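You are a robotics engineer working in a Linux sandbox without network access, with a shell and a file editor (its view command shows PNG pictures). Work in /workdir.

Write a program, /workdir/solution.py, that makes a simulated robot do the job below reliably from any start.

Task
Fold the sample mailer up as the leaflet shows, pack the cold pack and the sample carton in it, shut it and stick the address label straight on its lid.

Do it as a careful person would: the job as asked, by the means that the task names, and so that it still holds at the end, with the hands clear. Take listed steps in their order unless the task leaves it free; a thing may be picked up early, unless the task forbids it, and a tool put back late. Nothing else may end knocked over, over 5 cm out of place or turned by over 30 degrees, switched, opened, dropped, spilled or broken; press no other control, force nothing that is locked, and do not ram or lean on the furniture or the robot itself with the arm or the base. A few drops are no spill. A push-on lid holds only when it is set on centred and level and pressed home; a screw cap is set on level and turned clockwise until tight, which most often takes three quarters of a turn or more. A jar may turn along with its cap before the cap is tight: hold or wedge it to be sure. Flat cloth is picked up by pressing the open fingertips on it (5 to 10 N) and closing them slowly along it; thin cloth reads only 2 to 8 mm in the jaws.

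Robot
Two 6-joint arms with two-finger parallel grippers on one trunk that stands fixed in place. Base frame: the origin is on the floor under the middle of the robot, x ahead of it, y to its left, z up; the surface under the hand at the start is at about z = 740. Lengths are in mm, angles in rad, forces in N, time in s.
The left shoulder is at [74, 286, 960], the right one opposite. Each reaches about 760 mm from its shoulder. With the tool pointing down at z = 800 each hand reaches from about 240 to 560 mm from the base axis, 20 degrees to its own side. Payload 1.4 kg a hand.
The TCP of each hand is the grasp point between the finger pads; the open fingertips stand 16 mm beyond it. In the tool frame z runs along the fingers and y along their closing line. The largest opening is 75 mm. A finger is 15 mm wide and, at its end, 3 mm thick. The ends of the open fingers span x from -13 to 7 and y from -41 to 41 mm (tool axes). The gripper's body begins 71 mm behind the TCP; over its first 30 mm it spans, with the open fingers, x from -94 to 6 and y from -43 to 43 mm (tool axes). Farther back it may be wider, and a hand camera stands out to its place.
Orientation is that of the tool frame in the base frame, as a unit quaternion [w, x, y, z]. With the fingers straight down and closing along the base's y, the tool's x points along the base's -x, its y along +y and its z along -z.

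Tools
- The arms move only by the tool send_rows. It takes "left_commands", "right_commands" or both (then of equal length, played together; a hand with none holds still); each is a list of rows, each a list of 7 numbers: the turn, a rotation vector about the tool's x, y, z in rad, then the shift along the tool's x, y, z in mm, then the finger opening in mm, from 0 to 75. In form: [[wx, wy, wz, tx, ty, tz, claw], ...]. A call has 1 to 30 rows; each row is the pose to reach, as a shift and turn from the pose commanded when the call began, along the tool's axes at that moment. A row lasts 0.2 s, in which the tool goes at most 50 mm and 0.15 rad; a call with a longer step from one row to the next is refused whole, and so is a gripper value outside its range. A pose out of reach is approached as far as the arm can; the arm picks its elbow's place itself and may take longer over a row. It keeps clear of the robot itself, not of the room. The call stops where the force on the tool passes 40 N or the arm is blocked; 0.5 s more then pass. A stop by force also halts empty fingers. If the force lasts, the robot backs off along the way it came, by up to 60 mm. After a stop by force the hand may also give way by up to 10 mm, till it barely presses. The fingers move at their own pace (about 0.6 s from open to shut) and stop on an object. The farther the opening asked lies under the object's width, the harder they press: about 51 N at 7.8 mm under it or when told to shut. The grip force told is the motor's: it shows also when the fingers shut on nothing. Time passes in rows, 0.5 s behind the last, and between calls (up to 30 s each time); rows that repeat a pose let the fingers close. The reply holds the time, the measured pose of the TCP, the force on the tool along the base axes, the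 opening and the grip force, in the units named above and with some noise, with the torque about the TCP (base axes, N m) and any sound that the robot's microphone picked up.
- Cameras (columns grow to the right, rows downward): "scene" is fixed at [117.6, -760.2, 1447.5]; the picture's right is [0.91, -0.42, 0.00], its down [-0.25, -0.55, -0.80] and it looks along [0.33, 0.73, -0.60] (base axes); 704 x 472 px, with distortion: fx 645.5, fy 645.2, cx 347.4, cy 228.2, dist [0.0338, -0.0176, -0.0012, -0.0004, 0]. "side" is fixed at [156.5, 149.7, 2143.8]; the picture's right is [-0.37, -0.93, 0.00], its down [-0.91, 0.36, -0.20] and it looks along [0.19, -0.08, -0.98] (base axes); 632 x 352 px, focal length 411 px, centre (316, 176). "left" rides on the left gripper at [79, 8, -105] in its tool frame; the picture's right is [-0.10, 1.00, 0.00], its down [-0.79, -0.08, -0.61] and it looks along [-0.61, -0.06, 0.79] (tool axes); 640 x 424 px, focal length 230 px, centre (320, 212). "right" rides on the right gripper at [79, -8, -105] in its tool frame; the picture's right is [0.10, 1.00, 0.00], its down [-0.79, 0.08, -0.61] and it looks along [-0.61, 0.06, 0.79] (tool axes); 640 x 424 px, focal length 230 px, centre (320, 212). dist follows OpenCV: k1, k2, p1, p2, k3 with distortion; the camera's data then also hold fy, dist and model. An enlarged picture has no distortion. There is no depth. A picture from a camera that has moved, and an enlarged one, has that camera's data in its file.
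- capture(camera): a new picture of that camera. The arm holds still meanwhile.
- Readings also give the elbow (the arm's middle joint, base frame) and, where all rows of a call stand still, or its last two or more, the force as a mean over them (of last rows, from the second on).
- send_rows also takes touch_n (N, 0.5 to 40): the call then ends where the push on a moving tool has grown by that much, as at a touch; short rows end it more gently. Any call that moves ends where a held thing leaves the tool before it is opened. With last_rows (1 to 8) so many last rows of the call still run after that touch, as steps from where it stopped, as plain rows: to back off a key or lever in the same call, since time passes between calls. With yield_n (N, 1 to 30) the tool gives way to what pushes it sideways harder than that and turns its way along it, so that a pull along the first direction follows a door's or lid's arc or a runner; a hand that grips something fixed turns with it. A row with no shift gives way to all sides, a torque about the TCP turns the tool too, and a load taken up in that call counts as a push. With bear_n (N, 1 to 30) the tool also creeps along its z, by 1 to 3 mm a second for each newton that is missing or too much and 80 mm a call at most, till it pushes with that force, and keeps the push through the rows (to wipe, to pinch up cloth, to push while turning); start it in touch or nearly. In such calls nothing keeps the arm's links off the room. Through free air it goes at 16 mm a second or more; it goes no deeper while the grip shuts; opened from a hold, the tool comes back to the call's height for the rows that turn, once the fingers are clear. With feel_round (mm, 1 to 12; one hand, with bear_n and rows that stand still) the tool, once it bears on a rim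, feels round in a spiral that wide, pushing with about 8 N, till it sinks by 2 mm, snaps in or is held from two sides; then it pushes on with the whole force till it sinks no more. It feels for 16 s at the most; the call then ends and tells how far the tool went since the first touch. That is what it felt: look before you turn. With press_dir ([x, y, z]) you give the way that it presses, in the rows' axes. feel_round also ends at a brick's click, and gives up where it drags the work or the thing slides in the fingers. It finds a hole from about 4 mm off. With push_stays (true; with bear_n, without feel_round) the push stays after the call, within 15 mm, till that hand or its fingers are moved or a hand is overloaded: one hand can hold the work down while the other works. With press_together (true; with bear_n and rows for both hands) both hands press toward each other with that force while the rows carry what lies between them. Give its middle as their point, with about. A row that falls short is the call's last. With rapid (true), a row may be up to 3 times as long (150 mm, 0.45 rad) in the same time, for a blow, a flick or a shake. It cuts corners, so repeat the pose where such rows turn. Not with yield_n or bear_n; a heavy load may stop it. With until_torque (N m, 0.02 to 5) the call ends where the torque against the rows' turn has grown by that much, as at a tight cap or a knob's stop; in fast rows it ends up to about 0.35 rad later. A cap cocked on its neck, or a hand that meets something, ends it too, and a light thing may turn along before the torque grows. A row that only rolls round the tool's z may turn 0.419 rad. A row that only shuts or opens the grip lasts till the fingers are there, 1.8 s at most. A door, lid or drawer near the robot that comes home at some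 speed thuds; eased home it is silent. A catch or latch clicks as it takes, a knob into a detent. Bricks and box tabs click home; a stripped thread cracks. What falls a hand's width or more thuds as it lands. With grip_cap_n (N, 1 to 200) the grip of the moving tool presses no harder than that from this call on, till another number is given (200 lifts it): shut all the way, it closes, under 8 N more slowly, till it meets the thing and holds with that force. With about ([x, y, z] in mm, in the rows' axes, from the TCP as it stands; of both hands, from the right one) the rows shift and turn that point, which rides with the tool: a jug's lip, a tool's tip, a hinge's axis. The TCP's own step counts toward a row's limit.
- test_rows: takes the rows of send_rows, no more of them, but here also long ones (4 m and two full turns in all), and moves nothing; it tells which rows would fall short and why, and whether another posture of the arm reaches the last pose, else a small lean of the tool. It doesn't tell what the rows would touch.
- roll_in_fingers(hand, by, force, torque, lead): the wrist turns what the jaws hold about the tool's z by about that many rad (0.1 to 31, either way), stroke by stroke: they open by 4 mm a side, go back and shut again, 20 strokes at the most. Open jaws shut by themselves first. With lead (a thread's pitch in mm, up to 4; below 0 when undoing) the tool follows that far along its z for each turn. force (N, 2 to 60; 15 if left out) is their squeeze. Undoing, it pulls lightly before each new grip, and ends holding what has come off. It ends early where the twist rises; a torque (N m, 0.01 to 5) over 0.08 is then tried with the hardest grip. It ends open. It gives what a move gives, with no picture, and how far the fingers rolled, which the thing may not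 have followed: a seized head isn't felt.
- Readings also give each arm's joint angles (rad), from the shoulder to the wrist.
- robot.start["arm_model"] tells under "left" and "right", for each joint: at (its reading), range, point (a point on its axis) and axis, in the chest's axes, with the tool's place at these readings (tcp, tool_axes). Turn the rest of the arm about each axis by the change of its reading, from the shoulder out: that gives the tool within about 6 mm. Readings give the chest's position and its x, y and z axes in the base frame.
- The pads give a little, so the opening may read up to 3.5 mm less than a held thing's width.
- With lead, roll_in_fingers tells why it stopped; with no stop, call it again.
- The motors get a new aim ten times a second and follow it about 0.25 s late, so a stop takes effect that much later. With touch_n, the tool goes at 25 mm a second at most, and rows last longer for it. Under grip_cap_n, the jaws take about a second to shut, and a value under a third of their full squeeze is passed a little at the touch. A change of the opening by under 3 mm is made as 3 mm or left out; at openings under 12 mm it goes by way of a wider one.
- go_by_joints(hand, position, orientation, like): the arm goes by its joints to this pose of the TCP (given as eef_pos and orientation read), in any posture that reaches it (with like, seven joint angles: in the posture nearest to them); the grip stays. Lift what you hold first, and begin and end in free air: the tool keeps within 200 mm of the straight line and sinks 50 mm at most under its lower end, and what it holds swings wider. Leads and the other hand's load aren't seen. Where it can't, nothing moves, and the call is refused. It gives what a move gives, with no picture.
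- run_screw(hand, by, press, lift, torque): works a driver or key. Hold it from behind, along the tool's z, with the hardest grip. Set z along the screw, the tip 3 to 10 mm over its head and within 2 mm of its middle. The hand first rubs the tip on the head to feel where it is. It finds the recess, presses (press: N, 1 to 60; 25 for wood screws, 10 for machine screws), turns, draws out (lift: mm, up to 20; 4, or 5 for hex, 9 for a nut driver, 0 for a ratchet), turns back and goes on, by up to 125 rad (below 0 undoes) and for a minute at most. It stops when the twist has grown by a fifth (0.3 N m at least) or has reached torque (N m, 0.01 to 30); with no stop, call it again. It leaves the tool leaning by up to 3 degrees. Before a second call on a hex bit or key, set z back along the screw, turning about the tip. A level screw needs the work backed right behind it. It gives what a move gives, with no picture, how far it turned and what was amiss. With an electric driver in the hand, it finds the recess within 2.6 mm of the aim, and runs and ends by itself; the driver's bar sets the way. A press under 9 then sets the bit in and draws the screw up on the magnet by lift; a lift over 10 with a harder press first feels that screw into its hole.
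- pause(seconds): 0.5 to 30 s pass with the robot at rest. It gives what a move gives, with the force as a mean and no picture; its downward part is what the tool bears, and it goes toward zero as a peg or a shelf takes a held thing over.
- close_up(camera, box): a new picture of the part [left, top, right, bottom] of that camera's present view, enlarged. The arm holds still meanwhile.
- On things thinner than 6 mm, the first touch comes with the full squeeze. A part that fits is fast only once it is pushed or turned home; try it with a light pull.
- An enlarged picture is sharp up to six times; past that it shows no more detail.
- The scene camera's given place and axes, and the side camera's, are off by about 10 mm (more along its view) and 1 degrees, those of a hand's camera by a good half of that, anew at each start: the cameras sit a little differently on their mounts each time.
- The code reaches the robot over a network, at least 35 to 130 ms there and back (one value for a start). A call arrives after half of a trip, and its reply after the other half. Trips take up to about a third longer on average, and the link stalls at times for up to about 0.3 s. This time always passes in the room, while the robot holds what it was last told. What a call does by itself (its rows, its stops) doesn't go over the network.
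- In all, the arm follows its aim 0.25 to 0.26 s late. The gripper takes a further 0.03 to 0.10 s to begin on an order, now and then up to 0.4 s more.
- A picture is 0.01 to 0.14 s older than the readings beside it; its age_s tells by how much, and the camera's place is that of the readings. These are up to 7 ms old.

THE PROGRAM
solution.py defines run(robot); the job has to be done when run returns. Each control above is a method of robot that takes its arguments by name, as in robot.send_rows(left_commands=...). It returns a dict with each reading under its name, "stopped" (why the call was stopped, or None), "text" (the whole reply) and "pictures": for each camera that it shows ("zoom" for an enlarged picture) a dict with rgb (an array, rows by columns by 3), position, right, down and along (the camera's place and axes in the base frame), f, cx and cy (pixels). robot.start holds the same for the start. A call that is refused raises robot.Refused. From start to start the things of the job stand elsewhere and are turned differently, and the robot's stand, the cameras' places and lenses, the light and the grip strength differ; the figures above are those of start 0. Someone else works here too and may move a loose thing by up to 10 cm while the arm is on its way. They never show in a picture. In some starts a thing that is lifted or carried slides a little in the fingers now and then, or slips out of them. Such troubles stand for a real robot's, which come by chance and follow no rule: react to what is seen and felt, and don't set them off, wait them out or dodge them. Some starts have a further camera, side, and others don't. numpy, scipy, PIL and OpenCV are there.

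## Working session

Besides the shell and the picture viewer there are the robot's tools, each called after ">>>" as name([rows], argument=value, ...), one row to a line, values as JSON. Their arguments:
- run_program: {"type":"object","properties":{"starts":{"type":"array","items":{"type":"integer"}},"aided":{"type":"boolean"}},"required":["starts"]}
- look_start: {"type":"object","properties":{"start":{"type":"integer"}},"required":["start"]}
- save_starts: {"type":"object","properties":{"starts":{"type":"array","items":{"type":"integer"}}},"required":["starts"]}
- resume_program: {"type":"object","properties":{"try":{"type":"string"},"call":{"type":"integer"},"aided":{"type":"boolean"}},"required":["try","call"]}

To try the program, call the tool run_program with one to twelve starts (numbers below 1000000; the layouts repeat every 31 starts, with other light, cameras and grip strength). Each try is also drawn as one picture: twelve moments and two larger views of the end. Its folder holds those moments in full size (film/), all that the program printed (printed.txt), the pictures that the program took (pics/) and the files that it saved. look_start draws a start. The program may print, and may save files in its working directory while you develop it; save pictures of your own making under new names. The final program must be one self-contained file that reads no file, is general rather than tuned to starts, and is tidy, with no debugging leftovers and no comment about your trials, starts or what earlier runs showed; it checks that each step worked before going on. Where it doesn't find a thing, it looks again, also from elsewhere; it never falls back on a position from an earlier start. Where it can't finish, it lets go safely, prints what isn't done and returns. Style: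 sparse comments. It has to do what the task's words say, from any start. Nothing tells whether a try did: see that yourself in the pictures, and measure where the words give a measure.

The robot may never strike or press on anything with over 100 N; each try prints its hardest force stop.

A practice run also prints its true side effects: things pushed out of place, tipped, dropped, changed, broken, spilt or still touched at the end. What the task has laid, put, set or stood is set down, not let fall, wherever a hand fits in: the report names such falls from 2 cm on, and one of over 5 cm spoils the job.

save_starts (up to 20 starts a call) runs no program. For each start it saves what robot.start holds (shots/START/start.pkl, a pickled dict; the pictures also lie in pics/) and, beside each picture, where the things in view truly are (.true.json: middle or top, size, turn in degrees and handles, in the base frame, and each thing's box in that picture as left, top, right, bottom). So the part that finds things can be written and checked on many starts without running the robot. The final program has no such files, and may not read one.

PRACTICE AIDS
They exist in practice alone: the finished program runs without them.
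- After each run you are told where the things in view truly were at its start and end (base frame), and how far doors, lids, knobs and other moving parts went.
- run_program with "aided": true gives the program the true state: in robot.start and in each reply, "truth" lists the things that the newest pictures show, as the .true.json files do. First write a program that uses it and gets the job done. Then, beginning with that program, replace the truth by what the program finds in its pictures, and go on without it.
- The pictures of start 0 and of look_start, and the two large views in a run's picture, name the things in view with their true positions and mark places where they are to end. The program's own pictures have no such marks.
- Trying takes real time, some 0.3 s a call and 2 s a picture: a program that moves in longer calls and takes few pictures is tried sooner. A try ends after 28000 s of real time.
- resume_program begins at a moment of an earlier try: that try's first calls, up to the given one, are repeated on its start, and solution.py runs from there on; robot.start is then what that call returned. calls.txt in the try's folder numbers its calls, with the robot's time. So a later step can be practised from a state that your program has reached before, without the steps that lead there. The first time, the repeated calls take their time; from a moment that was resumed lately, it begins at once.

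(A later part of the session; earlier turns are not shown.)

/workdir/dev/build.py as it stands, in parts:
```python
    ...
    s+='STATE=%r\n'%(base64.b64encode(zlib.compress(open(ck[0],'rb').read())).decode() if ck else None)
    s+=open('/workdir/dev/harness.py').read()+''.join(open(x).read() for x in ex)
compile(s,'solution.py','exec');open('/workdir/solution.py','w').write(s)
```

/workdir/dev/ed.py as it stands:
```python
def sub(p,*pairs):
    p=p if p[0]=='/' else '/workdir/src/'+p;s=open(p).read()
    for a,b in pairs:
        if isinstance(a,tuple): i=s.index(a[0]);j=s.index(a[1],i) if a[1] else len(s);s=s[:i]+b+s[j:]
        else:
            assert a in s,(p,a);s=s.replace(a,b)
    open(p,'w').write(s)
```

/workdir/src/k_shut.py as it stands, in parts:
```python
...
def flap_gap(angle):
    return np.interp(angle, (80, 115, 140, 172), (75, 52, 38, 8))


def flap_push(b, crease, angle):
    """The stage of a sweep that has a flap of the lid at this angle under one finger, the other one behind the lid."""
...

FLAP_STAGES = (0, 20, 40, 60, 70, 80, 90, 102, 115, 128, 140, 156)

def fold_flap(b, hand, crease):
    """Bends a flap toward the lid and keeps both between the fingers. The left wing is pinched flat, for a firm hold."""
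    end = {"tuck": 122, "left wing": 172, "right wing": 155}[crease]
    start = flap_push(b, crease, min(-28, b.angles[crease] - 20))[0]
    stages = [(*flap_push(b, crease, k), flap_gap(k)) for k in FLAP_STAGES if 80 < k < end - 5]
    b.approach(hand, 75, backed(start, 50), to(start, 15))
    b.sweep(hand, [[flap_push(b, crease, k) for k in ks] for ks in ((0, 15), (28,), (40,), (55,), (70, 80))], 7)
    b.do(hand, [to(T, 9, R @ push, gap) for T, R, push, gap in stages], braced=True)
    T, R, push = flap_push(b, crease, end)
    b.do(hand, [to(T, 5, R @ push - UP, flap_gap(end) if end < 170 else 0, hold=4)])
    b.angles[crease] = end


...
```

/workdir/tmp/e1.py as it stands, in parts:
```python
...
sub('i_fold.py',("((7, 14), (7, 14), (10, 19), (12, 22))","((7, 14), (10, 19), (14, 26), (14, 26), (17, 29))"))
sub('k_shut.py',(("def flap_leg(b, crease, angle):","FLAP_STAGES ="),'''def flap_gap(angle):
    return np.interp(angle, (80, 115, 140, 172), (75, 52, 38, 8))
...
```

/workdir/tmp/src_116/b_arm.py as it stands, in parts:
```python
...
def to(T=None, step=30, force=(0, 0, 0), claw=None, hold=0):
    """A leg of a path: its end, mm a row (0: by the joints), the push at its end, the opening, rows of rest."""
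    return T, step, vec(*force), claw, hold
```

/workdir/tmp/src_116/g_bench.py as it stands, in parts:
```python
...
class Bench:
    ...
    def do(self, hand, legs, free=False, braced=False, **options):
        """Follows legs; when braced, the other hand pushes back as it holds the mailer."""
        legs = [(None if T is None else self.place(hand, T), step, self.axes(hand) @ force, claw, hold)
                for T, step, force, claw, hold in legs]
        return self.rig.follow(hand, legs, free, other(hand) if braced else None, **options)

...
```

```bash
cd /workdir && cat > tmp/e2.py <<'EOF'
import sys;sys.path.insert(0,'/workdir/dev')
from ed import sub
sub('k_shut.py',('''    stages = [(*flap_push(b, crease, k), flap_gap(k)) for k in FLAP_STAGES if 80 < k < end - 5]
''',''),
('''    b.do(hand, [to(T, 9, R @ push, gap) for''','''    stages = [(*flap_push(b, crease, k), flap_gap(k)) for k in FLAP_STAGES if 80 < k < end - 5]
    b.do(hand, [to(T, 9, R @ push, gap) for'''),
("FLAP_STAGES = (0, 20, 40,","FLAP_STAGES = (40,"))
EOF
python tmp/e2.py; python dev/build.py dev keep quiet lab
```

```text
(no output)
```

>>> run_program(starts=[149,145,146,147,148,150,151,152,155,156,157,158], aided=true)

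```text
start 149: the program ran to its end; ended at 1468 s after 786 calls; force stops 0; side effects: none; picture: runs/120_start149/film.png
truly, at the start (base frame, mm): sample mailer middle [394.0, 57.0, 741.0], turned -34.0 degrees; cold pack middle [526.0, 418.0, 749.0], turned -110.0 degrees; sample mailer inside top [396.0, 61.0, 743.0], turned -34.0 degrees; sample carton middle [361.0, 414.0, 749.0], turned -48.0 degrees; address label middle [428.0, -335.0, 816.0], turned -73.0 degrees; sample mailer front wall middle [344.0, -18.0, 741.0], turned to 0.0 degrees (shut 90.0, open 0.0); sample mailer left front ear middle [252.0, 45.0, 741.0], turned to -0.0 degrees (shut 90.0, open 0.0); sample mailer left back ear middle [351.0, 193.0, 741.0], turned to 0.0 degrees (shut 90.0, open 0.0); sample mailer left outer wall middle [294.0, 124.0, 741.0], turned to -0.0 degrees (shut 90.0, open 0.0); sample mailer right front ear middle [437.0, -79.0, 741.0], turned to -0.0 degrees (shut 90.0, open 0.0); sample mailer left lid wing middle [411.0, 263.0, 741.0], turned to 0.0 degrees (shut 90.0, open 0.0); sample mailer left wall top middle [265.0, 144.0, 741.0], turned to -0.0 degrees (shut 90.0, open 0.0); sample mailer left inner wall middle [237.0, 163.0, 741.0], turned to -0.0 degrees (shut 90.0, open 0.0); sample mailer back wall middle [444.0, 133.0, 741.0], turned to -0.0 degrees (shut 90.0, open 0.0); sample mailer right outer wall middle [494.0, -9.0, 741.0], turned to -0.0 degrees (shut 90.0, open 0.0); sample mailer lid middle [494.0, 206.0, 741.0], turned to -0.0 degrees (shut 90.0, open 0.0)
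truly, at the end (base frame, mm): sample mailer middle [395.0, 120.0, 741.0], turned -82.0 degrees; cold pack middle [405.0, 83.0, 752.0], turned -173.0 degrees; sample mailer inside top [399.0, 121.0, 743.0], turned -82.0 degrees; sample carton middle [393.0, 146.0, 752.0], turned 8.0 degrees; address label middle [397.0, 110.0, 804.0], turned -84.0 degrees; sample mailer left wall top middle [383.0, 205.0, 805.0], turned to 89.4 degrees (shut 90.0, open 0.0); sample mailer left front ear middle [351.0, 200.0, 772.0], turned to 89.5 degrees (shut 90.0, open 0.0); label feeder middle [486.0, -317.0, 777.0], turned -73.0 degrees; sample mailer left outer wall middle [383.0, 208.0, 773.0], turned to 89.6 degrees (shut 90.0, open 0.0); sample mailer left inner wall middle [384.0, 201.0, 774.0], turned to 89.9 degrees (shut 90.0, open 0.0); sample mailer left lid wing middle [386.0, 192.0, 779.0], turned to 103.2 degrees (shut 90.0, open 0.0); sample mailer left back ear middle [415.0, 209.0, 771.0], turned to 89.5 degrees (shut 90.0, open 0.0); sample mailer front wall middle [336.0, 113.0, 773.0], turned to 89.4 degrees (shut 90.0, open 0.0); sample mailer tuck flap middle [339.0, 113.0, 772.0], turned to 88.1 degrees (shut 90.0, open 0.0); sample mailer lid middle [395.0, 121.0, 802.0], turned to 91.5 degrees (shut 90.0, open 0.0); sample mailer back wall middle [453.0, 128.0, 773.0], turned to 90.8 degrees (shut 90.0, open 0.0)
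truly, parts that move: sample mailer front wall turns from 90 (shut) to 0 (open) degrees: 0 at the start, 0 to 91 on the way, 89.4 at the end; sample mailer left front ear turns from 90 (shut) to 0 (open) degrees: -0 at the start, -0 to 172 on the way, 89.5 at the end; sample mailer left back ear turns from 90 (shut) to 0 (open) degrees: 0 at the start, -29.9 to 172 on the way, 89.5 at the end; sample mailer left outer wall turns from 90 (shut) to 0 (open) degrees: -0 at the start, -5.4 to 90.6 on the way, 89.6 at the end; sample mailer right front ear turns from 90 (shut) to 0 (open) degrees: -0 at the start, -0 to 172 on the way, 89.5 at the end; sample mailer left lid wing turns from 90 (shut) to 0 (open) degrees: 0 at the start, -0.1 to 172 on the way, 103.2 at the end; sample mailer left wall top turns from 90 (shut) to 0 (open) degrees: -0 at the start, -0 to 94.6 on the way, 89.4 at the end; sample mailer left inner wall turns from 90 (shut) to 0 (open) degrees: -0 at the start, -0 to 111.5 on the way, 89.9 at the end
[610] failed fold_tuck gaps 59.8 2.2 FW90 BW90 TK36 LFE90 LBE90 LO90 LT90 LI90 RFE90 RBE90 RO90 RT90 RI90
done calls 786 pics 265 2564s

start 145: the program ran to its end; ended at 1513 s after 783 calls; force stops 0; side effects: none; picture: runs/120_start145/film.png
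truly, at the start (base frame, mm): sample mailer middle [446.0, 136.0, 741.0], turned 27.0 degrees; cold pack middle [619.0, 505.0, 749.0], turned 152.0 degrees; sample mailer inside top [444.0, 139.0, 743.0], turned 27.0 degrees; sample carton middle [576.0, 373.0, 749.0], turned -179.0 degrees; address label middle [447.0, -219.0, 816.0], turned -126.0 degrees; sample mailer left inner wall middle [277.0, 49.0, 741.0], turned to -0.0 degrees (shut 90.0, open 0.0); sample mailer left wall top middle [308.0, 65.0, 741.0], turned to -0.0 degrees (shut 90.0, open 0.0); sample mailer left outer wall middle [339.0, 81.0, 741.0], turned to -0.0 degrees (shut 90.0, open 0.0); sample mailer left front ear middle [387.0, 6.0, 741.0], turned to -0.0 degrees (shut 90.0, open 0.0); sample mailer left back ear middle [306.0, 164.0, 741.0], turned to 0.0 degrees (shut 90.0, open 0.0); sample mailer front wall middle [487.0, 55.0, 741.0], turned to 0.0 degrees (shut 90.0, open 0.0); sample mailer left lid wing middle [274.0, 250.0, 741.0], turned to 0.0 degrees (shut 90.0, open 0.0); sample mailer tuck flap middle [325.0, 371.0, 741.0], turned to -0.0 degrees (shut 90.0, open 0.0); sample mailer back wall middle [404.0, 216.0, 741.0], turned to -0.0 degrees (shut 90.0, open 0.0); sample mailer lid middle [364.0, 295.0, 741.0], turned to -0.0 degrees (shut 90.0, open 0.0); label feeder middle [497.0, -255.0, 777.0], turned -126.0 degrees
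truly, at the end (base frame, mm): sample mailer middle [405.0, 143.0, 741.0], turned -73.0 degrees; cold pack middle [417.0, 107.0, 752.0], turned -164.0 degrees; sample mailer inside top [409.0, 144.0, 743.0], turned -73.0 degrees; sample carton middle [402.0, 172.0, 752.0], turned -163.0 degrees; address label middle [407.0, 132.0, 804.0], turned -71.0 degrees; sample mailer left wall top middle [380.0, 224.0, 805.0], turned to 88.8 degrees (shut 90.0, open 0.0); sample mailer left front ear middle [348.0, 214.0, 772.0], turned to 89.5 degrees (shut 90.0, open 0.0); sample mailer left outer wall middle [379.0, 227.0, 773.0], turned to 89.6 degrees (shut 90.0, open 0.0); sample mailer left inner wall middle [381.0, 220.0, 774.0], turned to 90.6 degrees (shut 90.0, open 0.0); sample mailer left lid wing middle [385.0, 211.0, 779.0], turned to 103.2 degrees (shut 90.0, open 0.0); sample mailer left back ear middle [411.0, 234.0, 771.0], turned to 89.5 degrees (shut 90.0, open 0.0); label feeder middle [496.0, -255.0, 777.0], turned -126.0 degrees; sample mailer lid middle [406.0, 143.0, 802.0], turned to 91.5 degrees (shut 90.0, open 0.0); sample mailer front wall middle [349.0, 125.0, 773.0], turned to 89.4 degrees (shut 90.0, open 0.0); sample mailer tuck flap middle [352.0, 126.0, 772.0], turned to 88.1 degrees (shut 90.0, open 0.0); sample mailer back wall middle [461.0, 160.0, 773.0], turned to 90.8 degrees (shut 90.0, open 0.0)
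truly, parts that move: sample mailer left inner wall turns from 90 (shut) to 0 (open) degrees: -0 at the start, -0 to 111.1 on the way, 90.6 at the end; sample mailer left wall top turns from 90 (shut) to 0 (open) degrees: -0 at the start, -0 to 95.5 on the way, 88.8 at the end; sample mailer left outer wall turns from 90 (shut) to 0 (open) degrees: -0 at the start, -7.3 to 90.6 on the way, 89.6 at the end; sample mailer left front ear turns from 90 (shut) to 0 (open) degrees: -0 at the start, -0 to 172 on the way, 89.5 at the end; sample mailer left back ear turns from 90 (shut) to 0 (open) degrees: 0 at the start, -25.8 to 172 on the way, 89.5 at the end; sample mailer front wall turns from 90 (shut) to 0 (open) degrees: 0 at the start, -0.1 to 90.6 on the way, 89.4 at the end; sample mailer left lid wing turns from 90 (shut) to 0 (open) degrees: 0 at the start, 0 to 172 on the way, 103.2 at the end; sample mailer tuck flap turns from 90 (shut) to 0 (open) degrees: -0 at the start, -0 to 132.8 on the way, 88.1 at the end
[317] stop in take_front<raise_walls stopped in row 6 (left hand): the held thing left the tool; the commanded pose is now the measured one
done calls 783 pics 258 2573s

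start 146: the program ran to its end; ended at 1417 s after 730 calls; force stops 0; side effects: none; picture: runs/120_start146/film.png
truly, at the start (base frame, mm): sample mailer middle [338.0, 105.0, 741.0], turned -105.0 degrees; cold pack middle [498.0, 401.0, 749.0], turned 138.0 degrees; sample mailer inside top [342.0, 104.0, 743.0], turned -105.0 degrees; sample carton middle [540.0, 264.0, 749.0], turned 9.0 degrees; address label middle [528.0, -309.0, 816.0], turned -101.0 degrees; sample mailer right outer wall middle [308.0, -11.0, 741.0], turned to -0.0 degrees (shut 90.0, open 0.0); sample mailer right wall top middle [299.0, -45.0, 741.0], turned to 0.0 degrees (shut 90.0, open 0.0); sample mailer right front ear middle [224.0, 20.0, 741.0], turned to -0.0 degrees (shut 90.0, open 0.0); sample mailer right inner wall middle [290.0, -78.0, 741.0], turned to 0.0 degrees (shut 90.0, open 0.0); sample mailer right back ear middle [396.0, -25.0, 741.0], turned to 0.0 degrees (shut 90.0, open 0.0); sample mailer left front ear middle [280.0, 235.0, 741.0], turned to -0.0 degrees (shut 90.0, open 0.0); sample mailer front wall middle [251.0, 128.0, 741.0], turned to 0.0 degrees (shut 90.0, open 0.0); sample mailer left wall top middle [377.0, 255.0, 741.0], turned to 0.0 degrees (shut 90.0, open 0.0); sample mailer left outer wall middle [368.0, 221.0, 741.0], turned to -0.0 degrees (shut 90.0, open 0.0); sample mailer left inner wall middle [386.0, 288.0, 741.0], turned to 0.0 degrees (shut 90.0, open 0.0); sample mailer back wall middle [426.0, 82.0, 741.0], turned to -0.0 degrees (shut 90.0, open 0.0)
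truly, at the end (base frame, mm): sample mailer middle [386.0, 83.0, 741.0], turned -78.0 degrees; cold pack middle [399.0, 46.0, 752.0], turned -169.0 degrees; sample mailer inside top [390.0, 84.0, 743.0], turned -78.0 degrees; sample carton middle [389.0, 113.0, 752.0], turned 11.0 degrees; address label middle [390.0, 65.0, 804.0], turned -77.0 degrees; sample mailer left wall top middle [369.0, 166.0, 805.0], turned to 88.9 degrees (shut 90.0, open 0.0); sample mailer left front ear middle [337.0, 159.0, 772.0], turned to 89.5 degrees (shut 90.0, open 0.0); sample mailer left outer wall middle [368.0, 169.0, 773.0], turned to 89.6 degrees (shut 90.0, open 0.0); sample mailer left inner wall middle [370.0, 162.0, 774.0], turned to 90.4 degrees (shut 90.0, open 0.0); sample mailer left back ear middle [400.0, 173.0, 771.0], turned to 89.5 degrees (shut 90.0, open 0.0); sample mailer left lid wing middle [372.0, 153.0, 779.0], turned to 103.2 degrees (shut 90.0, open 0.0); label feeder middle [588.0, -321.0, 777.0], turned -101.0 degrees; sample mailer lid middle [387.0, 83.0, 802.0], turned to 91.1 degrees (shut 90.0, open 0.0); sample mailer front wall middle [328.0, 71.0, 773.0], turned to 89.2 degrees (shut 90.0, open 0.0)
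truly, parts that move: sample mailer right outer wall turns from 90 (shut) to 0 (open) degrees: -0 at the start, -0 to 90.5 on the way, 89.6 at the end; sample mailer right wall top turns from 90 (shut) to 0 (open) degrees: 0 at the start, -0.3 to 99.5 on the way, 90.6 at the end; sample mailer right front ear turns from 90 (shut) to 0 (open) degrees: -0 at the start, -0 to 172 on the way, 89.5 at the end; sample mailer right inner wall turns from 90 (shut) to 0 (open) degrees: 0 at the start, 0 to 101.9 on the way, 88.8 at the end; sample mailer right back ear turns from 90 (shut) to 0 (open) degrees: 0 at the start, -32.9 to 172 on the way, 89.5 at the end; sample mailer left front ear turns from 90 (shut) to 0 (open) degrees: -0 at the start, -0.1 to 172 on the way, 89.5 at the end; sample mailer front wall turns from 90 (shut) to 0 (open) degrees: 0 at the start, 0 to 90.9 on the way, 89.2 at the end; sample mailer left wall top turns from 90 (shut) to 0 (open) degrees: 0 at the start, 0 to 98.8 on the way, 88.9 at the end
[257] stop in take_front<raise_walls stopped in row 5 (left hand): the held thing left the tool; the commanded pose is now the measured one
[421] stop in roll_side<roll_sides stopped in row 6 (right hand): the held thing left the tool; the commanded pose is now the measured one
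done calls 730 pics 241 2459s

start 147: the program ran to its end; ended at 1343 s after 741 calls; force stops 1, the hardest at 40 N; side effects: none; picture: runs/120_start147/film.png
truly, at the start (base frame, mm): sample mailer middle [404.0, 9.0, 741.0], turned -26.0 degrees; cold pack middle [599.0, 387.0, 749.0], turned -90.0 degrees; sample mailer inside top [405.0, 13.0, 743.0], turned -26.0 degrees; sample carton middle [439.0, 398.0, 749.0], turned 0.0 degrees; address label middle [414.0, -316.0, 816.0], turned -91.0 degrees; label feeder middle [475.0, -317.0, 777.0], turned -91.0 degrees; sample mailer right front ear middle [465.0, -120.0, 741.0], turned to -0.0 degrees (shut 90.0, open 0.0); sample mailer left lid wing middle [391.0, 215.0, 741.0], turned to 0.0 degrees (shut 90.0, open 0.0)
truly, at the end (base frame, mm): sample mailer middle [395.0, 114.0, 741.0], turned -80.0 degrees; cold pack middle [406.0, 80.0, 752.0], turned -170.0 degrees; sample mailer inside top [399.0, 115.0, 743.0], turned -80.0 degrees; sample carton middle [395.0, 145.0, 752.0], turned 10.0 degrees; address label middle [402.0, 104.0, 804.0], turned -81.0 degrees; label feeder middle [475.0, -317.0, 777.0], turned -91.0 degrees; sample mailer left wall top middle [380.0, 198.0, 805.0], turned to 88.7 degrees (shut 90.0, open 0.0); sample mailer left front ear middle [348.0, 192.0, 772.0], turned to 89.5 degrees (shut 90.0, open 0.0); sample mailer left outer wall middle [379.0, 201.0, 773.0], turned to 89.6 degrees (shut 90.0, open 0.0); sample mailer left inner wall middle [381.0, 194.0, 774.0], turned to 90.6 degrees (shut 90.0, open 0.0); sample mailer left lid wing middle [383.0, 185.0, 779.0], turned to 103.2 degrees (shut 90.0, open 0.0); sample mailer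 left back ear middle [412.0, 204.0, 771.0], turned to 89.5 degrees (shut 90.0, open 0.0); sample mailer lid middle [396.0, 114.0, 802.0], turned to 91.5 degrees (shut 90.0, open 0.0); sample mailer front wall middle [337.0, 104.0, 773.0], turned to 89.4 degrees (shut 90.0, open 0.0); sample mailer tuck flap middle [340.0, 104.0, 772.0], turned to 88.1 degrees (shut 90.0, open 0.0)
truly, parts that move: sample mailer right front ear turns from 90 (shut) to 0 (open) degrees: -0 at the start, -0 to 172 on the way, 89.6 at the end; sample mailer left lid wing turns from 90 (shut) to 0 (open) degrees: 0 at the start, 0 to 172 on the way, 103.2 at the end; sample mailer left back ear turns from 90 (shut) to 0 (open) degrees: 0 at the start, -28.4 to 172 on the way, 89.5 at the end; sample mailer tuck flap turns from 90 (shut) to 0 (open) degrees: -0 at the start, -0 to 135.7 on the way, 88.1 at the end; sample mailer left inner wall turns from 90 (shut) to 0 (open) degrees: -0 at the start, -0 to 111.3 on the way, 90.6 at the end; sample mailer left front ear turns from 90 (shut) to 0 (open) degrees: -0 at the start, -0 to 172 on the way, 89.5 at the end; sample mailer front wall turns from 90 (shut) to 0 (open) degrees: 0 at the start, 0 to 91.3 on the way, 89.4 at the end; sample mailer left outer wall turns from 90 (shut) to 0 (open) degrees: -0 at the start, -5.8 to 90.6 on the way, 89.6 at the end
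[251] stop in take_front<raise_walls stopped in row 8 (left hand): the force on the tool passed its limit at 40 N (the readings are from after the 
[258] failed take_front_left gaps 59.6 59.6 FW37 BW82 LBE-5 RBE-13
[264] stop in take_front<raise_walls stopped in row 4 (left hand): the held thing left the tool; the commanded pose is now the measured one
done calls 741 pics 256 2273s

start 148: the program ran to its end; ended at 1626 s after 862 calls; force stops 1, the hardest at 85 N; side effects: none; picture: runs/120_start148/film.png
truly, at the start (base frame, mm): sample mailer middle [437.0, 61.0, 741.0], turned -51.0 degrees; cold pack middle [443.0, 501.0, 749.0], turned 93.0 degrees; sample mailer inside top [440.0, 63.0, 743.0], turned -51.0 degrees; sample carton middle [307.0, 430.0, 749.0], turned -7.0 degrees; address label middle [475.0, -290.0, 816.0], turned -114.0 degrees; sample mailer left inner wall middle [319.0, 209.0, 741.0], turned to 0.0 degrees (shut 90.0, open 0.0); sample mailer left wall top middle [341.0, 182.0, 741.0], turned to 0.0 degrees (shut 90.0, open 0.0); sample mailer left outer wall middle [362.0, 155.0, 741.0], turned to -0.0 degrees (shut 90.0, open 0.0); sample mailer left back ear middle [438.0, 203.0, 741.0], turned to 0.0 degrees (shut 90.0, open 0.0); sample mailer left front ear middle [298.0, 92.0, 741.0], turned to -0.0 degrees (shut 90.0, open 0.0); sample mailer left lid wing middle [515.0, 252.0, 741.0], turned to 0.0 degrees (shut 90.0, open 0.0); label feeder middle [530.0, -315.0, 777.0], turned -114.0 degrees; sample mailer back wall middle [508.0, 117.0, 741.0], turned to -0.0 degrees (shut 90.0, open 0.0); sample mailer front wall middle [367.0, 5.0, 741.0], turned to 0.0 degrees (shut 90.0, open 0.0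); sample mailer lid middle [577.0, 173.0, 741.0], turned to -0.0 degrees (shut 90.0, open 0.0); sample mailer tuck flap middle [644.0, 226.0, 741.0], turned to -0.0 degrees (shut 90.0, open 0.0)
truly, at the end (base frame, mm): sample mailer middle [406.0, 129.0, 741.0], turned -71.0 degrees; cold pack middle [417.0, 91.0, 752.0], turned 16.0 degrees; sample mailer inside top [410.0, 130.0, 743.0], turned -71.0 degrees; sample carton middle [396.0, 152.0, 752.0], turned 21.0 degrees; address label middle [408.0, 117.0, 804.0], turned -71.0 degrees; sample mailer left wall top middle [379.0, 210.0, 805.0], turned to 88.8 degrees (shut 90.0, open 0.0); sample mailer left outer wall middle [378.0, 213.0, 773.0], turned to 89.6 degrees (shut 90.0, open 0.0); sample mailer left front ear middle [348.0, 199.0, 772.0], turned to 89.5 degrees (shut 90.0, open 0.0); sample mailer left inner wall middle [380.0, 206.0, 774.0], turned to 90.6 degrees (shut 90.0, open 0.0); sample mailer left back ear middle [410.0, 220.0, 771.0], turned to 89.5 degrees (shut 90.0, open 0.0); sample mailer left lid wing middle [384.0, 197.0, 779.0], turned to 103.2 degrees (shut 90.0, open 0.0); label feeder middle [530.0, -315.0, 777.0], turned -114.0 degrees; sample mailer lid middle [407.0, 129.0, 802.0], turned to 91.5 degrees (shut 90.0, open 0.0); sample mailer front wall middle [350.0, 110.0, 773.0], turned to 89.4 degrees (shut 90.0, open 0.0); sample mailer tuck flap middle [353.0, 111.0, 772.0], turned to 88.1 degrees (shut 90.0, open 0.0); sample mailer back wall middle [462.0, 148.0, 773.0], turned to 90.8 degrees (shut 90.0, open 0.0)
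truly, parts that move: sample mailer left inner wall turns from 90 (shut) to 0 (open) degrees: 0 at the start, 0 to 111.4 on the way, 90.6 at the end; sample mailer left wall top turns from 90 (shut) to 0 (open) degrees: 0 at the start, 0 to 96.8 on the way, 88.8 at the end; sample mailer left outer wall turns from 90 (shut) to 0 (open) degrees: -0 at the start, -5.7 to 90.6 on the way, 89.6 at the end; sample mailer left back ear turns from 90 (shut) to 0 (open) degrees: 0 at the start, -33.2 to 172 on the way, 89.5 at the end; sample mailer left front ear turns from 90 (shut) to 0 (open) degrees: -0 at the start, -0 to 172 on the way, 89.5 at the end; sample mailer left lid wing turns from 90 (shut) to 0 (open) degrees: 0 at the start, 0 to 172 on the way, 103.2 at the end; sample mailer back wall turns from 90 (shut) to 0 (open) degrees: -0 at the start, -3.7 to 149.6 on the way, 90.8 at the end; sample mailer front wall turns from 90 (shut) to 0 (open) degrees: 0 at the start, 0 to 90.6 on the way, 89.4 at the end
[422] stop in roll_side<roll_sides stopped in row 6 (left hand): the held thing left the tool; the commanded pose is now the measured one
[460] roll_side ['right hand : row 8 (row 8: the arm would meet the other arm; short by 3.0 mm and 0.035 rad)']
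[461] roll_side ['right hand : row 1 (row 1: the arm would meet the other arm; short by 8.0 mm and 0.052 rad)']
[462] roll_side ['right hand : row 1 (row 1: the arm would meet the other arm; short by 34.0 mm and 0.122 rad)']
[466] stop in seat_tabs<roll_side stopped in row 4 (right hand): the force on the tool passed its limit at 85 N (the readings are from after the
[658] failed fold_flaps gaps 59.9 59.9 FW90 BW90 TK36 LFE90 LBE90 LO90 LT90 LI90 LW102 RFE90 RBE90 RO90 RT90 RI90 RW86
[736] failed shut_lid gaps 59.9 60.7 FW90 BW90 LID24 TK49 LFE90 LBE90 LO90 LT90 LI90 LW102 RFE90 RBE90 RO90 RT90 RI90 RW85
done calls 862 pics 286 2807s

start 150: the program ran to its end; ended at 1558 s after 855 calls; force stops 1, the hardest at 40 N; side effects: none; picture: runs/120_start150/film.png
truly, at the start (base frame, mm): sample mailer middle [532.0, -32.0, 741.0], turned 120.0 degrees; cold pack middle [549.0, 439.0, 749.0], turned -114.0 degrees; sample mailer inside top [528.0, -34.0, 743.0], turned 120.0 degrees; sample carton middle [568.0, 227.0, 749.0], turned -65.0 degrees; address label middle [448.0, -380.0, 816.0], turned -95.0 degrees; sample mailer right inner wall middle [437.0, 131.0, 741.0], turned to 0.0 degrees (shut 90.0, open 0.0); sample mailer tuck flap middle [303.0, -165.0, 741.0], turned to -0.0 degrees (shut 90.0, open 0.0); sample mailer lid middle [377.0, -122.0, 741.0], turned to -0.0 degrees (shut 90.0, open 0.0); sample mailer right lid wing middle [326.0, -36.0, 741.0], turned to 0.0 degrees (shut 90.0, open 0.0); sample mailer right wall top middle [454.0, 102.0, 741.0], turned to 0.0 degrees (shut 90.0, open 0.0); sample mailer right outer wall middle [471.0, 72.0, 741.0], turned to -0.0 degrees (shut 90.0, open 0.0); sample mailer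 left lid wing middle [427.0, -209.0, 741.0], turned to 0.0 degrees (shut 90.0, open 0.0); sample mailer back wall middle [453.0, -78.0, 741.0], turned to -0.0 degrees (shut 90.0, open 0.0); sample mailer right back ear middle [399.0, 19.0, 741.0], turned to 0.0 degrees (shut 90.0, open 0.0); sample mailer right front ear middle [553.0, 109.0, 741.0], turned to -0.0 degrees (shut 90.0, open 0.0); sample mailer left back ear middle [511.0, -173.0, 741.0], turned to 0.0 degrees (shut 90.0, open 0.0)
truly, at the end (base frame, mm): sample mailer middle [443.0, 104.0, 741.0], turned -79.0 degrees; cold pack middle [456.0, 71.0, 752.0], turned -169.0 degrees; sample mailer inside top [447.0, 105.0, 743.0], turned -79.0 degrees; sample carton middle [442.0, 136.0, 752.0], turned 11.0 degrees; address label middle [447.0, 93.0, 804.0], turned -79.0 degrees; label feeder middle [509.0, -385.0, 777.0], turned -95.0 degrees; sample mailer left wall top middle [427.0, 188.0, 805.0], turned to 89.9 degrees (shut 90.0, open 0.0); sample mailer left front ear middle [394.0, 182.0, 772.0], turned to 89.5 degrees (shut 90.0, open 0.0); sample mailer left outer wall middle [426.0, 191.0, 773.0], turned to 89.6 degrees (shut 90.0, open 0.0); sample mailer left inner wall middle [427.0, 184.0, 774.0], turned to 89.4 degrees (shut 90.0, open 0.0); sample mailer left lid wing middle [430.0, 175.0, 779.0], turned to 103.2 degrees (shut 90.0, open 0.0); sample mailer left back ear middle [458.0, 194.0, 771.0], turned to 89.5 degrees (shut 90.0, open 0.0); sample mailer front wall middle [385.0, 93.0, 773.0], turned to 89.4 degrees (shut 90.0, open 0.0); sample mailer tuck flap middle [388.0, 94.0, 772.0], turned to 88.2 degrees (shut 90.0, open 0.0); sample mailer lid middle [444.0, 105.0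, 802.0], turned to 91.4 degrees (shut 90.0, open 0.0)
truly, parts that move: sample mailer right inner wall turns from 90 (shut) to 0 (open) degrees: 0 at the start, 0 to 110.7 on the way, 90.7 at the end; sample mailer tuck flap turns from 90 (shut) to 0 (open) degrees: -0 at the start, -0 to 135.2 on the way, 88.2 at the end; sample mailer lid turns from 90 (shut) to 0 (open) degrees: -0 at the start, -1.5 to 91.4 on the way, 91.4 at the end; sample mailer right lid wing turns from 90 (shut) to 0 (open) degrees: 0 at the start, 0 to 152.2 on the way, 89.1 at the end; sample mailer right wall top turns from 90 (shut) to 0 (open) degrees: 0 at the start, -0.3 to 99.6 on the way, 88.6 at the end; sample mailer right outer wall turns from 90 (shut) to 0 (open) degrees: -0 at the start, -0.4 to 90.5 on the way, 89.6 at the end; sample mailer left lid wing turns from 90 (shut) to 0 (open) degrees: 0 at the start, -0.2 to 172 on the way, 103.2 at the end; sample mailer back wall turns from 90 (shut) to 0 (open) degrees: -0 at the start, -2 to 149.4 on the way, 90.9 at the end
[266] miss take_ear something is in the left hand's way
[555] stop in roll_sides<run stopped in row 5 (left hand): the force on the tool passed its limit at 40 N (the readings are from after the 
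done calls 855 pics 264 2528s

start 151: the program ran to its end; ended at 1376 s after 758 calls; force stops 0; side effects: none; picture: runs/120_start151/film.png
truly, at the start (base frame, mm): sample mailer middle [423.0, 20.0, 741.0], turned -24.0 degrees; cold pack middle [462.0, 459.0, 749.0], turned -80.0 degrees; sample mailer inside top [424.0, 24.0, 743.0], turned -24.0 degrees; sample carton middle [277.0, 340.0, 749.0], turned 11.0 degrees; address label middle [557.0, -226.0, 816.0], turned -106.0 degrees; sample mailer left lid wing middle [403.0, 226.0, 741.0], turned to 0.0 degrees (shut 90.0, open 0.0); sample mailer left back ear middle [356.0, 147.0, 741.0], turned to 0.0 degrees (shut 90.0, open 0.0); sample mailer left front ear middle [285.0, -17.0, 741.0], turned to -0.0 degrees (shut 90.0, open 0.0); sample mailer left wall top middle [281.0, 82.0, 741.0], turned to 0.0 degrees (shut 90.0, open 0.0); sample mailer left inner wall middle [249.0, 96.0, 741.0], turned to 0.0 degrees (shut 90.0, open 0.0); sample mailer left outer wall middle [313.0, 68.0, 741.0], turned to -0.0 degrees (shut 90.0, open 0.0); sample mailer front wall middle [387.0, -62.0, 741.0], turned to 0.0 degrees (shut 90.0, open 0.0); sample mailer lid middle [494.0, 185.0, 741.0], turned to -0.0 degrees (shut 90.0, open 0.0); sample mailer back wall middle [459.0, 104.0, 741.0], turned to -0.0 degrees (shut 90.0, open 0.0); sample mailer tuck flap middle [528.0, 263.0, 741.0], turned to -0.0 degrees (shut 90.0, open 0.0); sample mailer right front ear middle [489.0, -106.0, 741.0], turned to -0.0 degrees (shut 90.0, open 0.0)
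truly, at the end (base frame, mm): sample mailer middle [411.0, 118.0, 741.0], turned -77.0 degrees; cold pack middle [424.0, 79.0, 752.0], turned -168.0 degrees; sample mailer inside top [415.0, 119.0, 743.0], turned -77.0 degrees; sample carton middle [405.0, 145.0, 752.0], turned 13.0 degrees; address label middle [415.0, 101.0, 804.0], turned -77.0 degrees; sample mailer left wall top middle [392.0, 201.0, 805.0], turned to 89.0 degrees (shut 90.0, open 0.0); sample mailer left front ear middle [360.0, 193.0, 772.0], turned to 89.5 degrees (shut 90.0, open 0.0); sample mailer left outer wall middle [391.0, 204.0, 773.0], turned to 89.6 degrees (shut 90.0, open 0.0); sample mailer left inner wall middle [393.0, 197.0, 774.0], turned to 90.4 degrees (shut 90.0, open 0.0); sample mailer left lid wing middle [395.0, 188.0, 779.0], turned to 103.2 degrees (shut 90.0, open 0.0); sample mailer left back ear middle [423.0, 208.0, 771.0], turned to 89.5 degrees (shut 90.0, open 0.0); sample mailer lid middle [411.0, 118.0, 802.0], turned to 91.2 degrees (shut 90.0, open 0.0); sample mailer front wall middle [353.0, 104.0, 773.0], turned to 89.3 degrees (shut 90.0, open 0.0); sample mailer tuck flap middle [356.0, 105.0, 772.0], turned to 88.4 degrees (shut 90.0, open 0.0)
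truly, parts that move: sample mailer left lid wing turns from 90 (shut) to 0 (open) degrees: 0 at the start, 0 to 172 on the way, 103.2 at the end; sample mailer left back ear turns from 90 (shut) to 0 (open) degrees: 0 at the start, -36.3 to 172 on the way, 89.5 at the end; sample mailer left front ear turns from 90 (shut) to 0 (open) degrees: -0 at the start, -0 to 172 on the way, 89.5 at the end; sample mailer left wall top turns from 90 (shut) to 0 (open) degrees: 0 at the start, 0 to 92.2 on the way, 89 at the end; sample mailer left inner wall turns from 90 (shut) to 0 (open) degrees: 0 at the start, 0 to 111 on the way, 90.4 at the end; sample mailer left outer wall turns from 90 (shut) to 0 (open) degrees: -0 at the start, -6.9 to 90.6 on the way, 89.6 at the end; sample mailer front wall turns from 90 (shut) to 0 (open) degrees: 0 at the start, 0 to 91.2 on the way, 89.3 at the end; sample mailer lid turns from 90 (shut) to 0 (open) degrees: -0 at the start, -5 to 91.2 on the way, 91.2 at the end
[460] stop in roll_side<roll_sides stopped in row 6 (right hand): the held thing left the tool; the commanded pose is now the measured one
done calls 758 pics 243 2325s

start 152: the program ran to its end; ended at 1389 s after 729 calls; force stops 0; side effects: none; picture: runs/120_start152/film.png
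truly, at the start (base frame, mm): sample mailer middle [410.0, 20.0, 741.0], turned -109.0 degrees; cold pack middle [546.0, 306.0, 749.0], turned 117.0 degrees; sample mailer inside top [414.0, 19.0, 743.0], turned -109.0 degrees; sample carton middle [400.0, 492.0, 749.0], turned 135.0 degrees; address label middle [406.0, -326.0, 816.0], turned -91.0 degrees; sample mailer left front ear middle [362.0, 155.0, 741.0], turned to -0.0 degrees (shut 90.0, open 0.0); sample mailer right front ear middle [290.0, -56.0, 741.0], turned to -0.0 degrees (shut 90.0, open 0.0); sample mailer left wall top middle [460.0, 167.0, 741.0], turned to 0.0 degrees (shut 90.0, open 0.0); sample mailer left inner wall middle [472.0, 199.0, 741.0], turned to 0.0 degrees (shut 90.0, open 0.0); sample mailer right wall top middle [360.0, -126.0, 741.0], turned to 0.0 degrees (shut 90.0, open 0.0); sample mailer left outer wall middle [449.0, 134.0, 741.0], turned to -0.0 degrees (shut 90.0, open 0.0); sample mailer right outer wall middle [371.0, -93.0, 741.0], turned to -0.0 degrees (shut 90.0, open 0.0); sample mailer right inner wall middle [349.0, -158.0, 741.0], turned to 0.0 degrees (shut 90.0, open 0.0); sample mailer front wall middle [325.0, 50.0, 741.0], turned to 0.0 degrees (shut 90.0, open 0.0); sample mailer right back ear middle [458.0, -114.0, 741.0], turned to 0.0 degrees (shut 90.0, open 0.0); sample mailer left back ear middle [531.0, 97.0, 741.0], turned to 0.0 degrees (shut 90.0, open 0.0)
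truly, at the end (base frame, mm): sample mailer middle [402.0, 111.0, 741.0], turned -78.0 degrees; cold pack middle [415.0, 78.0, 752.0], turned -169.0 degrees; sample mailer inside top [406.0, 111.0, 743.0], turned -78.0 degrees; sample carton middle [404.0, 140.0, 752.0], turned -167.0 degrees; address label middle [405.0, 99.0, 804.0], turned -79.0 degrees; label feeder middle [467.0, -327.0, 777.0], turned -91.0 degrees; sample mailer left wall top middle [385.0, 194.0, 805.0], turned to 89.3 degrees (shut 90.0, open 0.0); sample mailer left front ear middle [352.0, 187.0, 772.0], turned to 89.5 degrees (shut 90.0, open 0.0); sample mailer left outer wall middle [384.0, 197.0, 773.0], turned to 89.6 degrees (shut 90.0, open 0.0); sample mailer left inner wall middle [385.0, 190.0, 774.0], turned to 90.1 degrees (shut 90.0, open 0.0); sample mailer left lid wing middle [388.0, 181.0, 779.0], turned to 103.2 degrees (shut 90.0, open 0.0); sample mailer left back ear middle [416.0, 201.0, 771.0], turned to 89.5 degrees (shut 90.0, open 0.0); sample mailer lid middle [403.0, 111.0, 802.0], turned to 91.5 degrees (shut 90.0, open 0.0); sample mailer front wall middle [344.0, 98.0, 773.0], turned to 89.4 degrees (shut 90.0, open 0.0); sample mailer tuck flap middle [347.0, 99.0, 772.0], turned to 88.1 degrees (shut 90.0, open 0.0)
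truly, parts that move: sample mailer left front ear turns from 90 (shut) to 0 (open) degrees: -0 at the start, -0 to 172 on the way, 89.5 at the end; sample mailer right front ear turns from 90 (shut) to 0 (open) degrees: -0 at the start, -0 to 172 on the way, 89.5 at the end; sample mailer left wall top turns from 90 (shut) to 0 (open) degrees: 0 at the start, 0 to 98.1 on the way, 89.3 at the end; sample mailer left inner wall turns from 90 (shut) to 0 (open) degrees: 0 at the start, 0 to 111 on the way, 90.1 at the end; sample mailer right wall top turns from 90 (shut) to 0 (open) degrees: 0 at the start, -0.2 to 99.4 on the way, 89.4 at the end; sample mailer left outer wall turns from 90 (shut) to 0 (open) degrees: -0 at the start, -5.9 to 90.6 on the way, 89.6 at the end; sample mailer right outer wall turns from 90 (shut) to 0 (open) degrees: -0 at the start, -0 to 90.5 on the way, 89.6 at the end; sample mailer right inner wall turns from 90 (shut) to 0 (open) degrees: 0 at the start, 0 to 112.1 on the way, 89.9 at the end
[379] stop in roll_side<roll_sides stopped in row 6 (left hand): the held thing left the tool; the commanded pose is now the measured one
[416] stop in roll_side<roll_sides stopped in row 6 (right hand): the held thing left the tool; the commanded pose is now the measured one
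done calls 729 pics 252 2447s

start 155: the program ran to its end; ended at 1448 s after 735 calls; force stops 0; side effects: none; picture: runs/120_start155/film.png
truly, at the start (base frame, mm): sample mailer middle [392.0, -102.0, 741.0], turned -89.0 degrees; cold pack middle [280.0, 188.0, 749.0], turned -86.0 degrees; sample mailer inside top [396.0, -102.0, 743.0], turned -89.0 degrees; sample carton middle [521.0, 118.0, 749.0], turned -172.0 degrees; address label middle [537.0, -322.0, 816.0], turned -70.0 degrees; sample mailer left front ear middle [300.0, 7.0, 741.0], turned to -0.0 degrees (shut 90.0, open 0.0); sample mailer left wall top middle [389.0, 53.0, 741.0], turned to 0.0 degrees (shut 90.0, open 0.0); sample mailer left inner wall middle [388.0, 87.0, 741.0], turned to 0.0 degrees (shut 90.0, open 0.0); sample mailer left outer wall middle [389.0, 18.0, 741.0], turned to -0.0 degrees (shut 90.0, open 0.0); sample mailer front wall middle [302.0, -104.0, 741.0], turned to 0.0 degrees (shut 90.0, open 0.0); sample mailer right front ear middle [306.0, -215.0, 741.0], turned to -0.0 degrees (shut 90.0, open 0.0); sample mailer right outer wall middle [395.0, -222.0, 741.0], turned to -0.0 degrees (shut 90.0, open 0.0); sample mailer right wall top middle [396.0, -257.0, 741.0], turned to 0.0 degrees (shut 90.0, open 0.0); sample mailer left back ear middle [479.0, 11.0, 741.0], turned to 0.0 degrees (shut 90.0, open 0.0); sample mailer right inner wall middle [397.0, -291.0, 741.0], turned to 0.0 degrees (shut 90.0, open 0.0); sample mailer back wall middle [483.0, -100.0, 741.0], turned to -0.0 degrees (shut 90.0, open 0.0)
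truly, at the end (base frame, mm): sample mailer middle [399.0, 87.0, 741.0], turned -82.0 degrees; cold pack middle [409.0, 52.0, 752.0], turned 8.0 degrees; sample mailer inside top [403.0, 88.0, 743.0], turned -82.0 degrees; sample carton middle [402.0, 117.0, 752.0], turned -169.0 degrees; address label middle [398.0, 76.0, 804.0], turned -83.0 degrees; sample mailer left wall top middle [386.0, 171.0, 805.0], turned to 89.4 degrees (shut 90.0, open 0.0); sample mailer left front ear middle [354.0, 166.0, 772.0], turned to 89.5 degrees (shut 90.0, open 0.0); sample mailer left outer wall middle [386.0, 175.0, 773.0], turned to 89.6 degrees (shut 90.0, open 0.0); sample mailer left inner wall middle [387.0, 168.0, 774.0], turned to 90.0 degrees (shut 90.0, open 0.0); sample mailer left lid wing middle [389.0, 158.0, 779.0], turned to 103.2 degrees (shut 90.0, open 0.0); sample mailer left back ear middle [418.0, 176.0, 771.0], turned to 89.5 degrees (shut 90.0, open 0.0); label feeder middle [594.0, -301.0, 777.0], turned -70.0 degrees; sample mailer lid middle [400.0, 87.0, 802.0], turned to 91.4 degrees (shut 90.0, open 0.0); sample mailer front wall middle [340.0, 78.0, 773.0], turned to 89.4 degrees (shut 90.0, open 0.0); sample mailer tuck flap middle [343.0, 79.0, 772.0], turned to 88.2 degrees (shut 90.0, open 0.0)
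truly, parts that move: sample mailer left front ear turns from 90 (shut) to 0 (open) degrees: -0 at the start, -0 to 172 on the way, 89.5 at the end; sample mailer left wall top turns from 90 (shut) to 0 (open) degrees: 0 at the start, 0 to 98.3 on the way, 89.4 at the end; sample mailer left inner wall turns from 90 (shut) to 0 (open) degrees: 0 at the start, 0 to 111.3 on the way, 90 at the end; sample mailer left outer wall turns from 90 (shut) to 0 (open) degrees: -0 at the start, -9.1 to 90.6 on the way, 89.6 at the end; sample mailer front wall turns from 90 (shut) to 0 (open) degrees: 0 at the start, 0 to 90.6 on the way, 89.4 at the end; sample mailer right front ear turns from 90 (shut) to 0 (open) degrees: -0 at the start, -0 to 172 on the way, 89.5 at the end; sample mailer right outer wall turns from 90 (shut) to 0 (open) degrees: -0 at the start, -0 to 90.6 on the way, 89.6 at the end; sample mailer right wall top turns from 90 (shut) to 0 (open) degrees: 0 at the start, -0.3 to 98.8 on the way, 90.1 at the end
[236] stop in take_front<raise_walls stopped in row 5 (left hand): the held thing left the tool; the commanded pose is now the measured one
[371] stop in roll_side<roll_sides stopped in row 6 (left hand): the held thing left the tool; the commanded pose is now the measured one
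[408] stop in roll_side<roll_sides stopped in row 6 (right hand): the held thing left the tool; the commanded pose is now the measured one
[559] failed fold_tuck gaps 59.6 2.2 FW90 BW90 TK31 LFE90 LBE90 LO90 LT90 LI90 RFE90 RBE90 RO90 RT90 RI90
done calls 735 pics 243 2447s

start 156: the program ran to its end; ended at 1449 s after 763 calls; force stops 0; side effects: none; picture: runs/120_start156/film.png
truly, at the start (base frame, mm): sample mailer middle [504.0, 105.0, 741.0], turned -164.0 degrees; cold pack middle [574.0, 336.0, 749.0], turned -133.0 degrees; sample mailer inside top [505.0, 102.0, 743.0], turned -164.0 degrees; sample carton middle [437.0, 335.0, 749.0], turned -13.0 degrees; address label middle [543.0, -312.0, 816.0], turned -119.0 degrees; sample mailer right front ear middle [373.0, 161.0, 741.0], turned to -0.0 degrees (shut 90.0, open 0.0); sample mailer right back ear middle [421.0, -10.0, 741.0], turned to 0.0 degrees (shut 90.0, open 0.0); sample mailer right lid wing middle [456.0, -95.0, 741.0], turned to 0.0 degrees (shut 90.0, open 0.0); sample mailer right inner wall middle [322.0, 54.0, 741.0], turned to 0.0 degrees (shut 90.0, open 0.0); sample mailer right wall top middle [355.0, 64.0, 741.0], turned to 0.0 degrees (shut 90.0, open 0.0); sample mailer front wall middle [479.0, 192.0, 741.0], turned to 0.0 degrees (shut 90.0, open 0.0); sample mailer right outer wall middle [388.0, 73.0, 741.0], turned to -0.0 degrees (shut 90.0, open 0.0); sample mailer back wall middle [528.0, 18.0, 741.0], turned to -0.0 degrees (shut 90.0, open 0.0); sample mailer lid middle [552.0, -67.0, 741.0], turned to -0.0 degrees (shut 90.0, open 0.0); sample mailer tuck flap middle [575.0, -149.0, 741.0], turned to -0.0 degrees (shut 90.0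, open 0.0); sample mailer left front ear middle [587.0, 221.0, 741.0], turned to -0.0 degrees (shut 90.0, open 0.0)
truly, at the end (base frame, mm): sample mailer middle [390.0, 85.0, 741.0], turned -76.0 degrees; cold pack middle [405.0, 49.0, 752.0], turned -166.0 degrees; sample mailer inside top [394.0, 86.0, 743.0], turned -76.0 degrees; sample carton middle [389.0, 114.0, 752.0], turned 14.0 degrees; address label middle [398.0, 69.0, 804.0], turned -76.0 degrees; sample mailer left wall top middle [369.0, 168.0, 804.0], turned to 90.4 degrees (shut 90.0, open 0.0); sample mailer left front ear middle [337.0, 160.0, 772.0], turned to 89.5 degrees (shut 90.0, open 0.0); sample mailer left outer wall middle [368.0, 171.0, 773.0], turned to 89.6 degrees (shut 90.0, open 0.0); sample mailer left inner wall middle [370.0, 164.0, 773.0], turned to 88.9 degrees (shut 90.0, open 0.0); sample mailer left back ear middle [400.0, 176.0, 771.0], turned to 89.5 degrees (shut 90.0, open 0.0); sample mailer left lid wing middle [373.0, 155.0, 779.0], turned to 103.2 degrees (shut 90.0, open 0.0); label feeder middle [597.0, -341.0, 777.0], turned -119.0 degrees
truly, parts that move: sample mailer right front ear turns from 90 (shut) to 0 (open) degrees: -0 at the start, -0 to 172 on the way, 89.5 at the end; sample mailer right back ear turns from 90 (shut) to 0 (open) degrees: 0 at the start, -40.4 to 172 on the way, 89.5 at the end; sample mailer right lid wing turns from 90 (shut) to 0 (open) degrees: 0 at the start, -1.2 to 151.7 on the way, 89.1 at the end; sample mailer right inner wall turns from 90 (shut) to 0 (open) degrees: 0 at the start, 0 to 108.8 on the way, 89.8 at the end; sample mailer right wall top turns from 90 (shut) to 0 (open) degrees: 0 at the start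, -0.3 to 99.8 on the way, 89.6 at the end; sample mailer front wall turns from 90 (shut) to 0 (open) degrees: 0 at the start, 0 to 90.4 on the way, 89.4 at the end; sample mailer right outer wall turns from 90 (shut) to 0 (open) degrees: -0 at the start, -0 to 90.4 on the way, 89.6 at the end; sample mailer back wall turns from 90 (shut) to 0 (open) degrees: -0 at the start, -4.2 to 151 on the way, 91 at the end
[299] stop in take_front<raise_walls stopped in row 9 (left hand): the held thing left the tool; the commanded pose is now the measured one
[434] stop in roll_side<roll_sides stopped in row 6 (left hand): the held thing left the tool; the commanded pose is now the measured one
[462] stop in roll_side<roll_sides stopped in row 6 (right hand): the held thing left the tool; the commanded pose is now the measured one
done calls 763 pics 246 2382s

start 157: the program ran to its end; ended at 1428 s after 770 calls; force stops 0; side effects: none; picture: runs/120_start157/film.png
truly, at the start (base frame, mm): sample mailer middle [453.0, 106.0, 741.0], turned -95.0 degrees; cold pack middle [661.0, 385.0, 749.0], turned 107.0 degrees; sample mailer inside top [457.0, 106.0, 743.0], turned -95.0 degrees; sample carton middle [370.0, 441.0, 749.0], turned -147.0 degrees; address label middle [457.0, -328.0, 816.0], turned -52.0 degrees; sample mailer left front ear middle [373.0, 224.0, 741.0], turned to -0.0 degrees (shut 90.0, open 0.0); sample mailer right front ear middle [355.0, 3.0, 741.0], turned to -0.0 degrees (shut 90.0, open 0.0); sample mailer front wall middle [363.0, 113.0, 741.0], turned to 0.0 degrees (shut 90.0, open 0.0); sample mailer left outer wall middle [463.0, 226.0, 741.0], turned to -0.0 degrees (shut 90.0, open 0.0); sample mailer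 left wall top middle [466.0, 260.0, 741.0], turned to 0.0 degrees (shut 90.0, open 0.0); sample mailer left inner wall middle [469.0, 295.0, 741.0], turned to 0.0 degrees (shut 90.0, open 0.0); sample mailer right wall top middle [440.0, -48.0, 741.0], turned to 0.0 degrees (shut 90.0, open 0.0); sample mailer right inner wall middle [438.0, -82.0, 741.0], turned to 0.0 degrees (shut 90.0, open 0.0); sample mailer right outer wall middle [443.0, -14.0, 741.0], turned to -0.0 degrees (shut 90.0, open 0.0); sample mailer left back ear middle [551.0, 210.0, 741.0], turned to 0.0 degrees (shut 90.0, open 0.0); sample mailer right back ear middle [533.0, -12.0, 741.0], turned to 0.0 degrees (shut 90.0, open 0.0)
truly, at the end (base frame, mm): sample mailer middle [446.0, 133.0, 741.0], turned -63.0 degrees; cold pack middle [470.0, 102.0, 752.0], turned -153.0 degrees; sample mailer inside top [450.0, 135.0, 743.0], turned -63.0 degrees; sample carton middle [434.0, 162.0, 752.0], turned -153.0 degrees; address label middle [455.0, 113.0, 804.0], turned -64.0 degrees; sample mailer left wall top middle [407.0, 209.0, 805.0], turned to 88.7 degrees (shut 90.0, open 0.0); sample mailer left outer wall middle [406.0, 212.0, 773.0], turned to 89.6 degrees (shut 90.0, open 0.0); sample mailer left front ear middle [378.0, 194.0, 772.0], turned to 89.5 degrees (shut 90.0, open 0.0); sample mailer left inner wall middle [409.0, 206.0, 774.0], turned to 90.6 degrees (shut 90.0, open 0.0); sample mailer left back ear middle [436.0, 224.0, 771.0], turned to 89.5 degrees (shut 90.0, open 0.0); sample mailer left lid wing middle [414.0, 198.0, 779.0], turned to 103.1 degrees (shut 90.0, open 0.0); label feeder middle [497.0, -294.0, 777.0], turned -53.0 degrees; sample mailer lid middle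 [446.0, 134.0, 802.0], turned to 91.1 degrees (shut 90.0, open 0.0); sample mailer front wall middle [393.0, 106.0, 773.0], turned to 89.2 degrees (shut 90.0, open 0.0); sample mailer tuck flap middle [396.0, 108.0, 772.0], turned to 88.5 degrees (shut 90.0, open 0.0); sample mailer back wall middle [498.0, 160.0, 773.0], turned to 91.2 degrees (shut 90.0, open 0.0)
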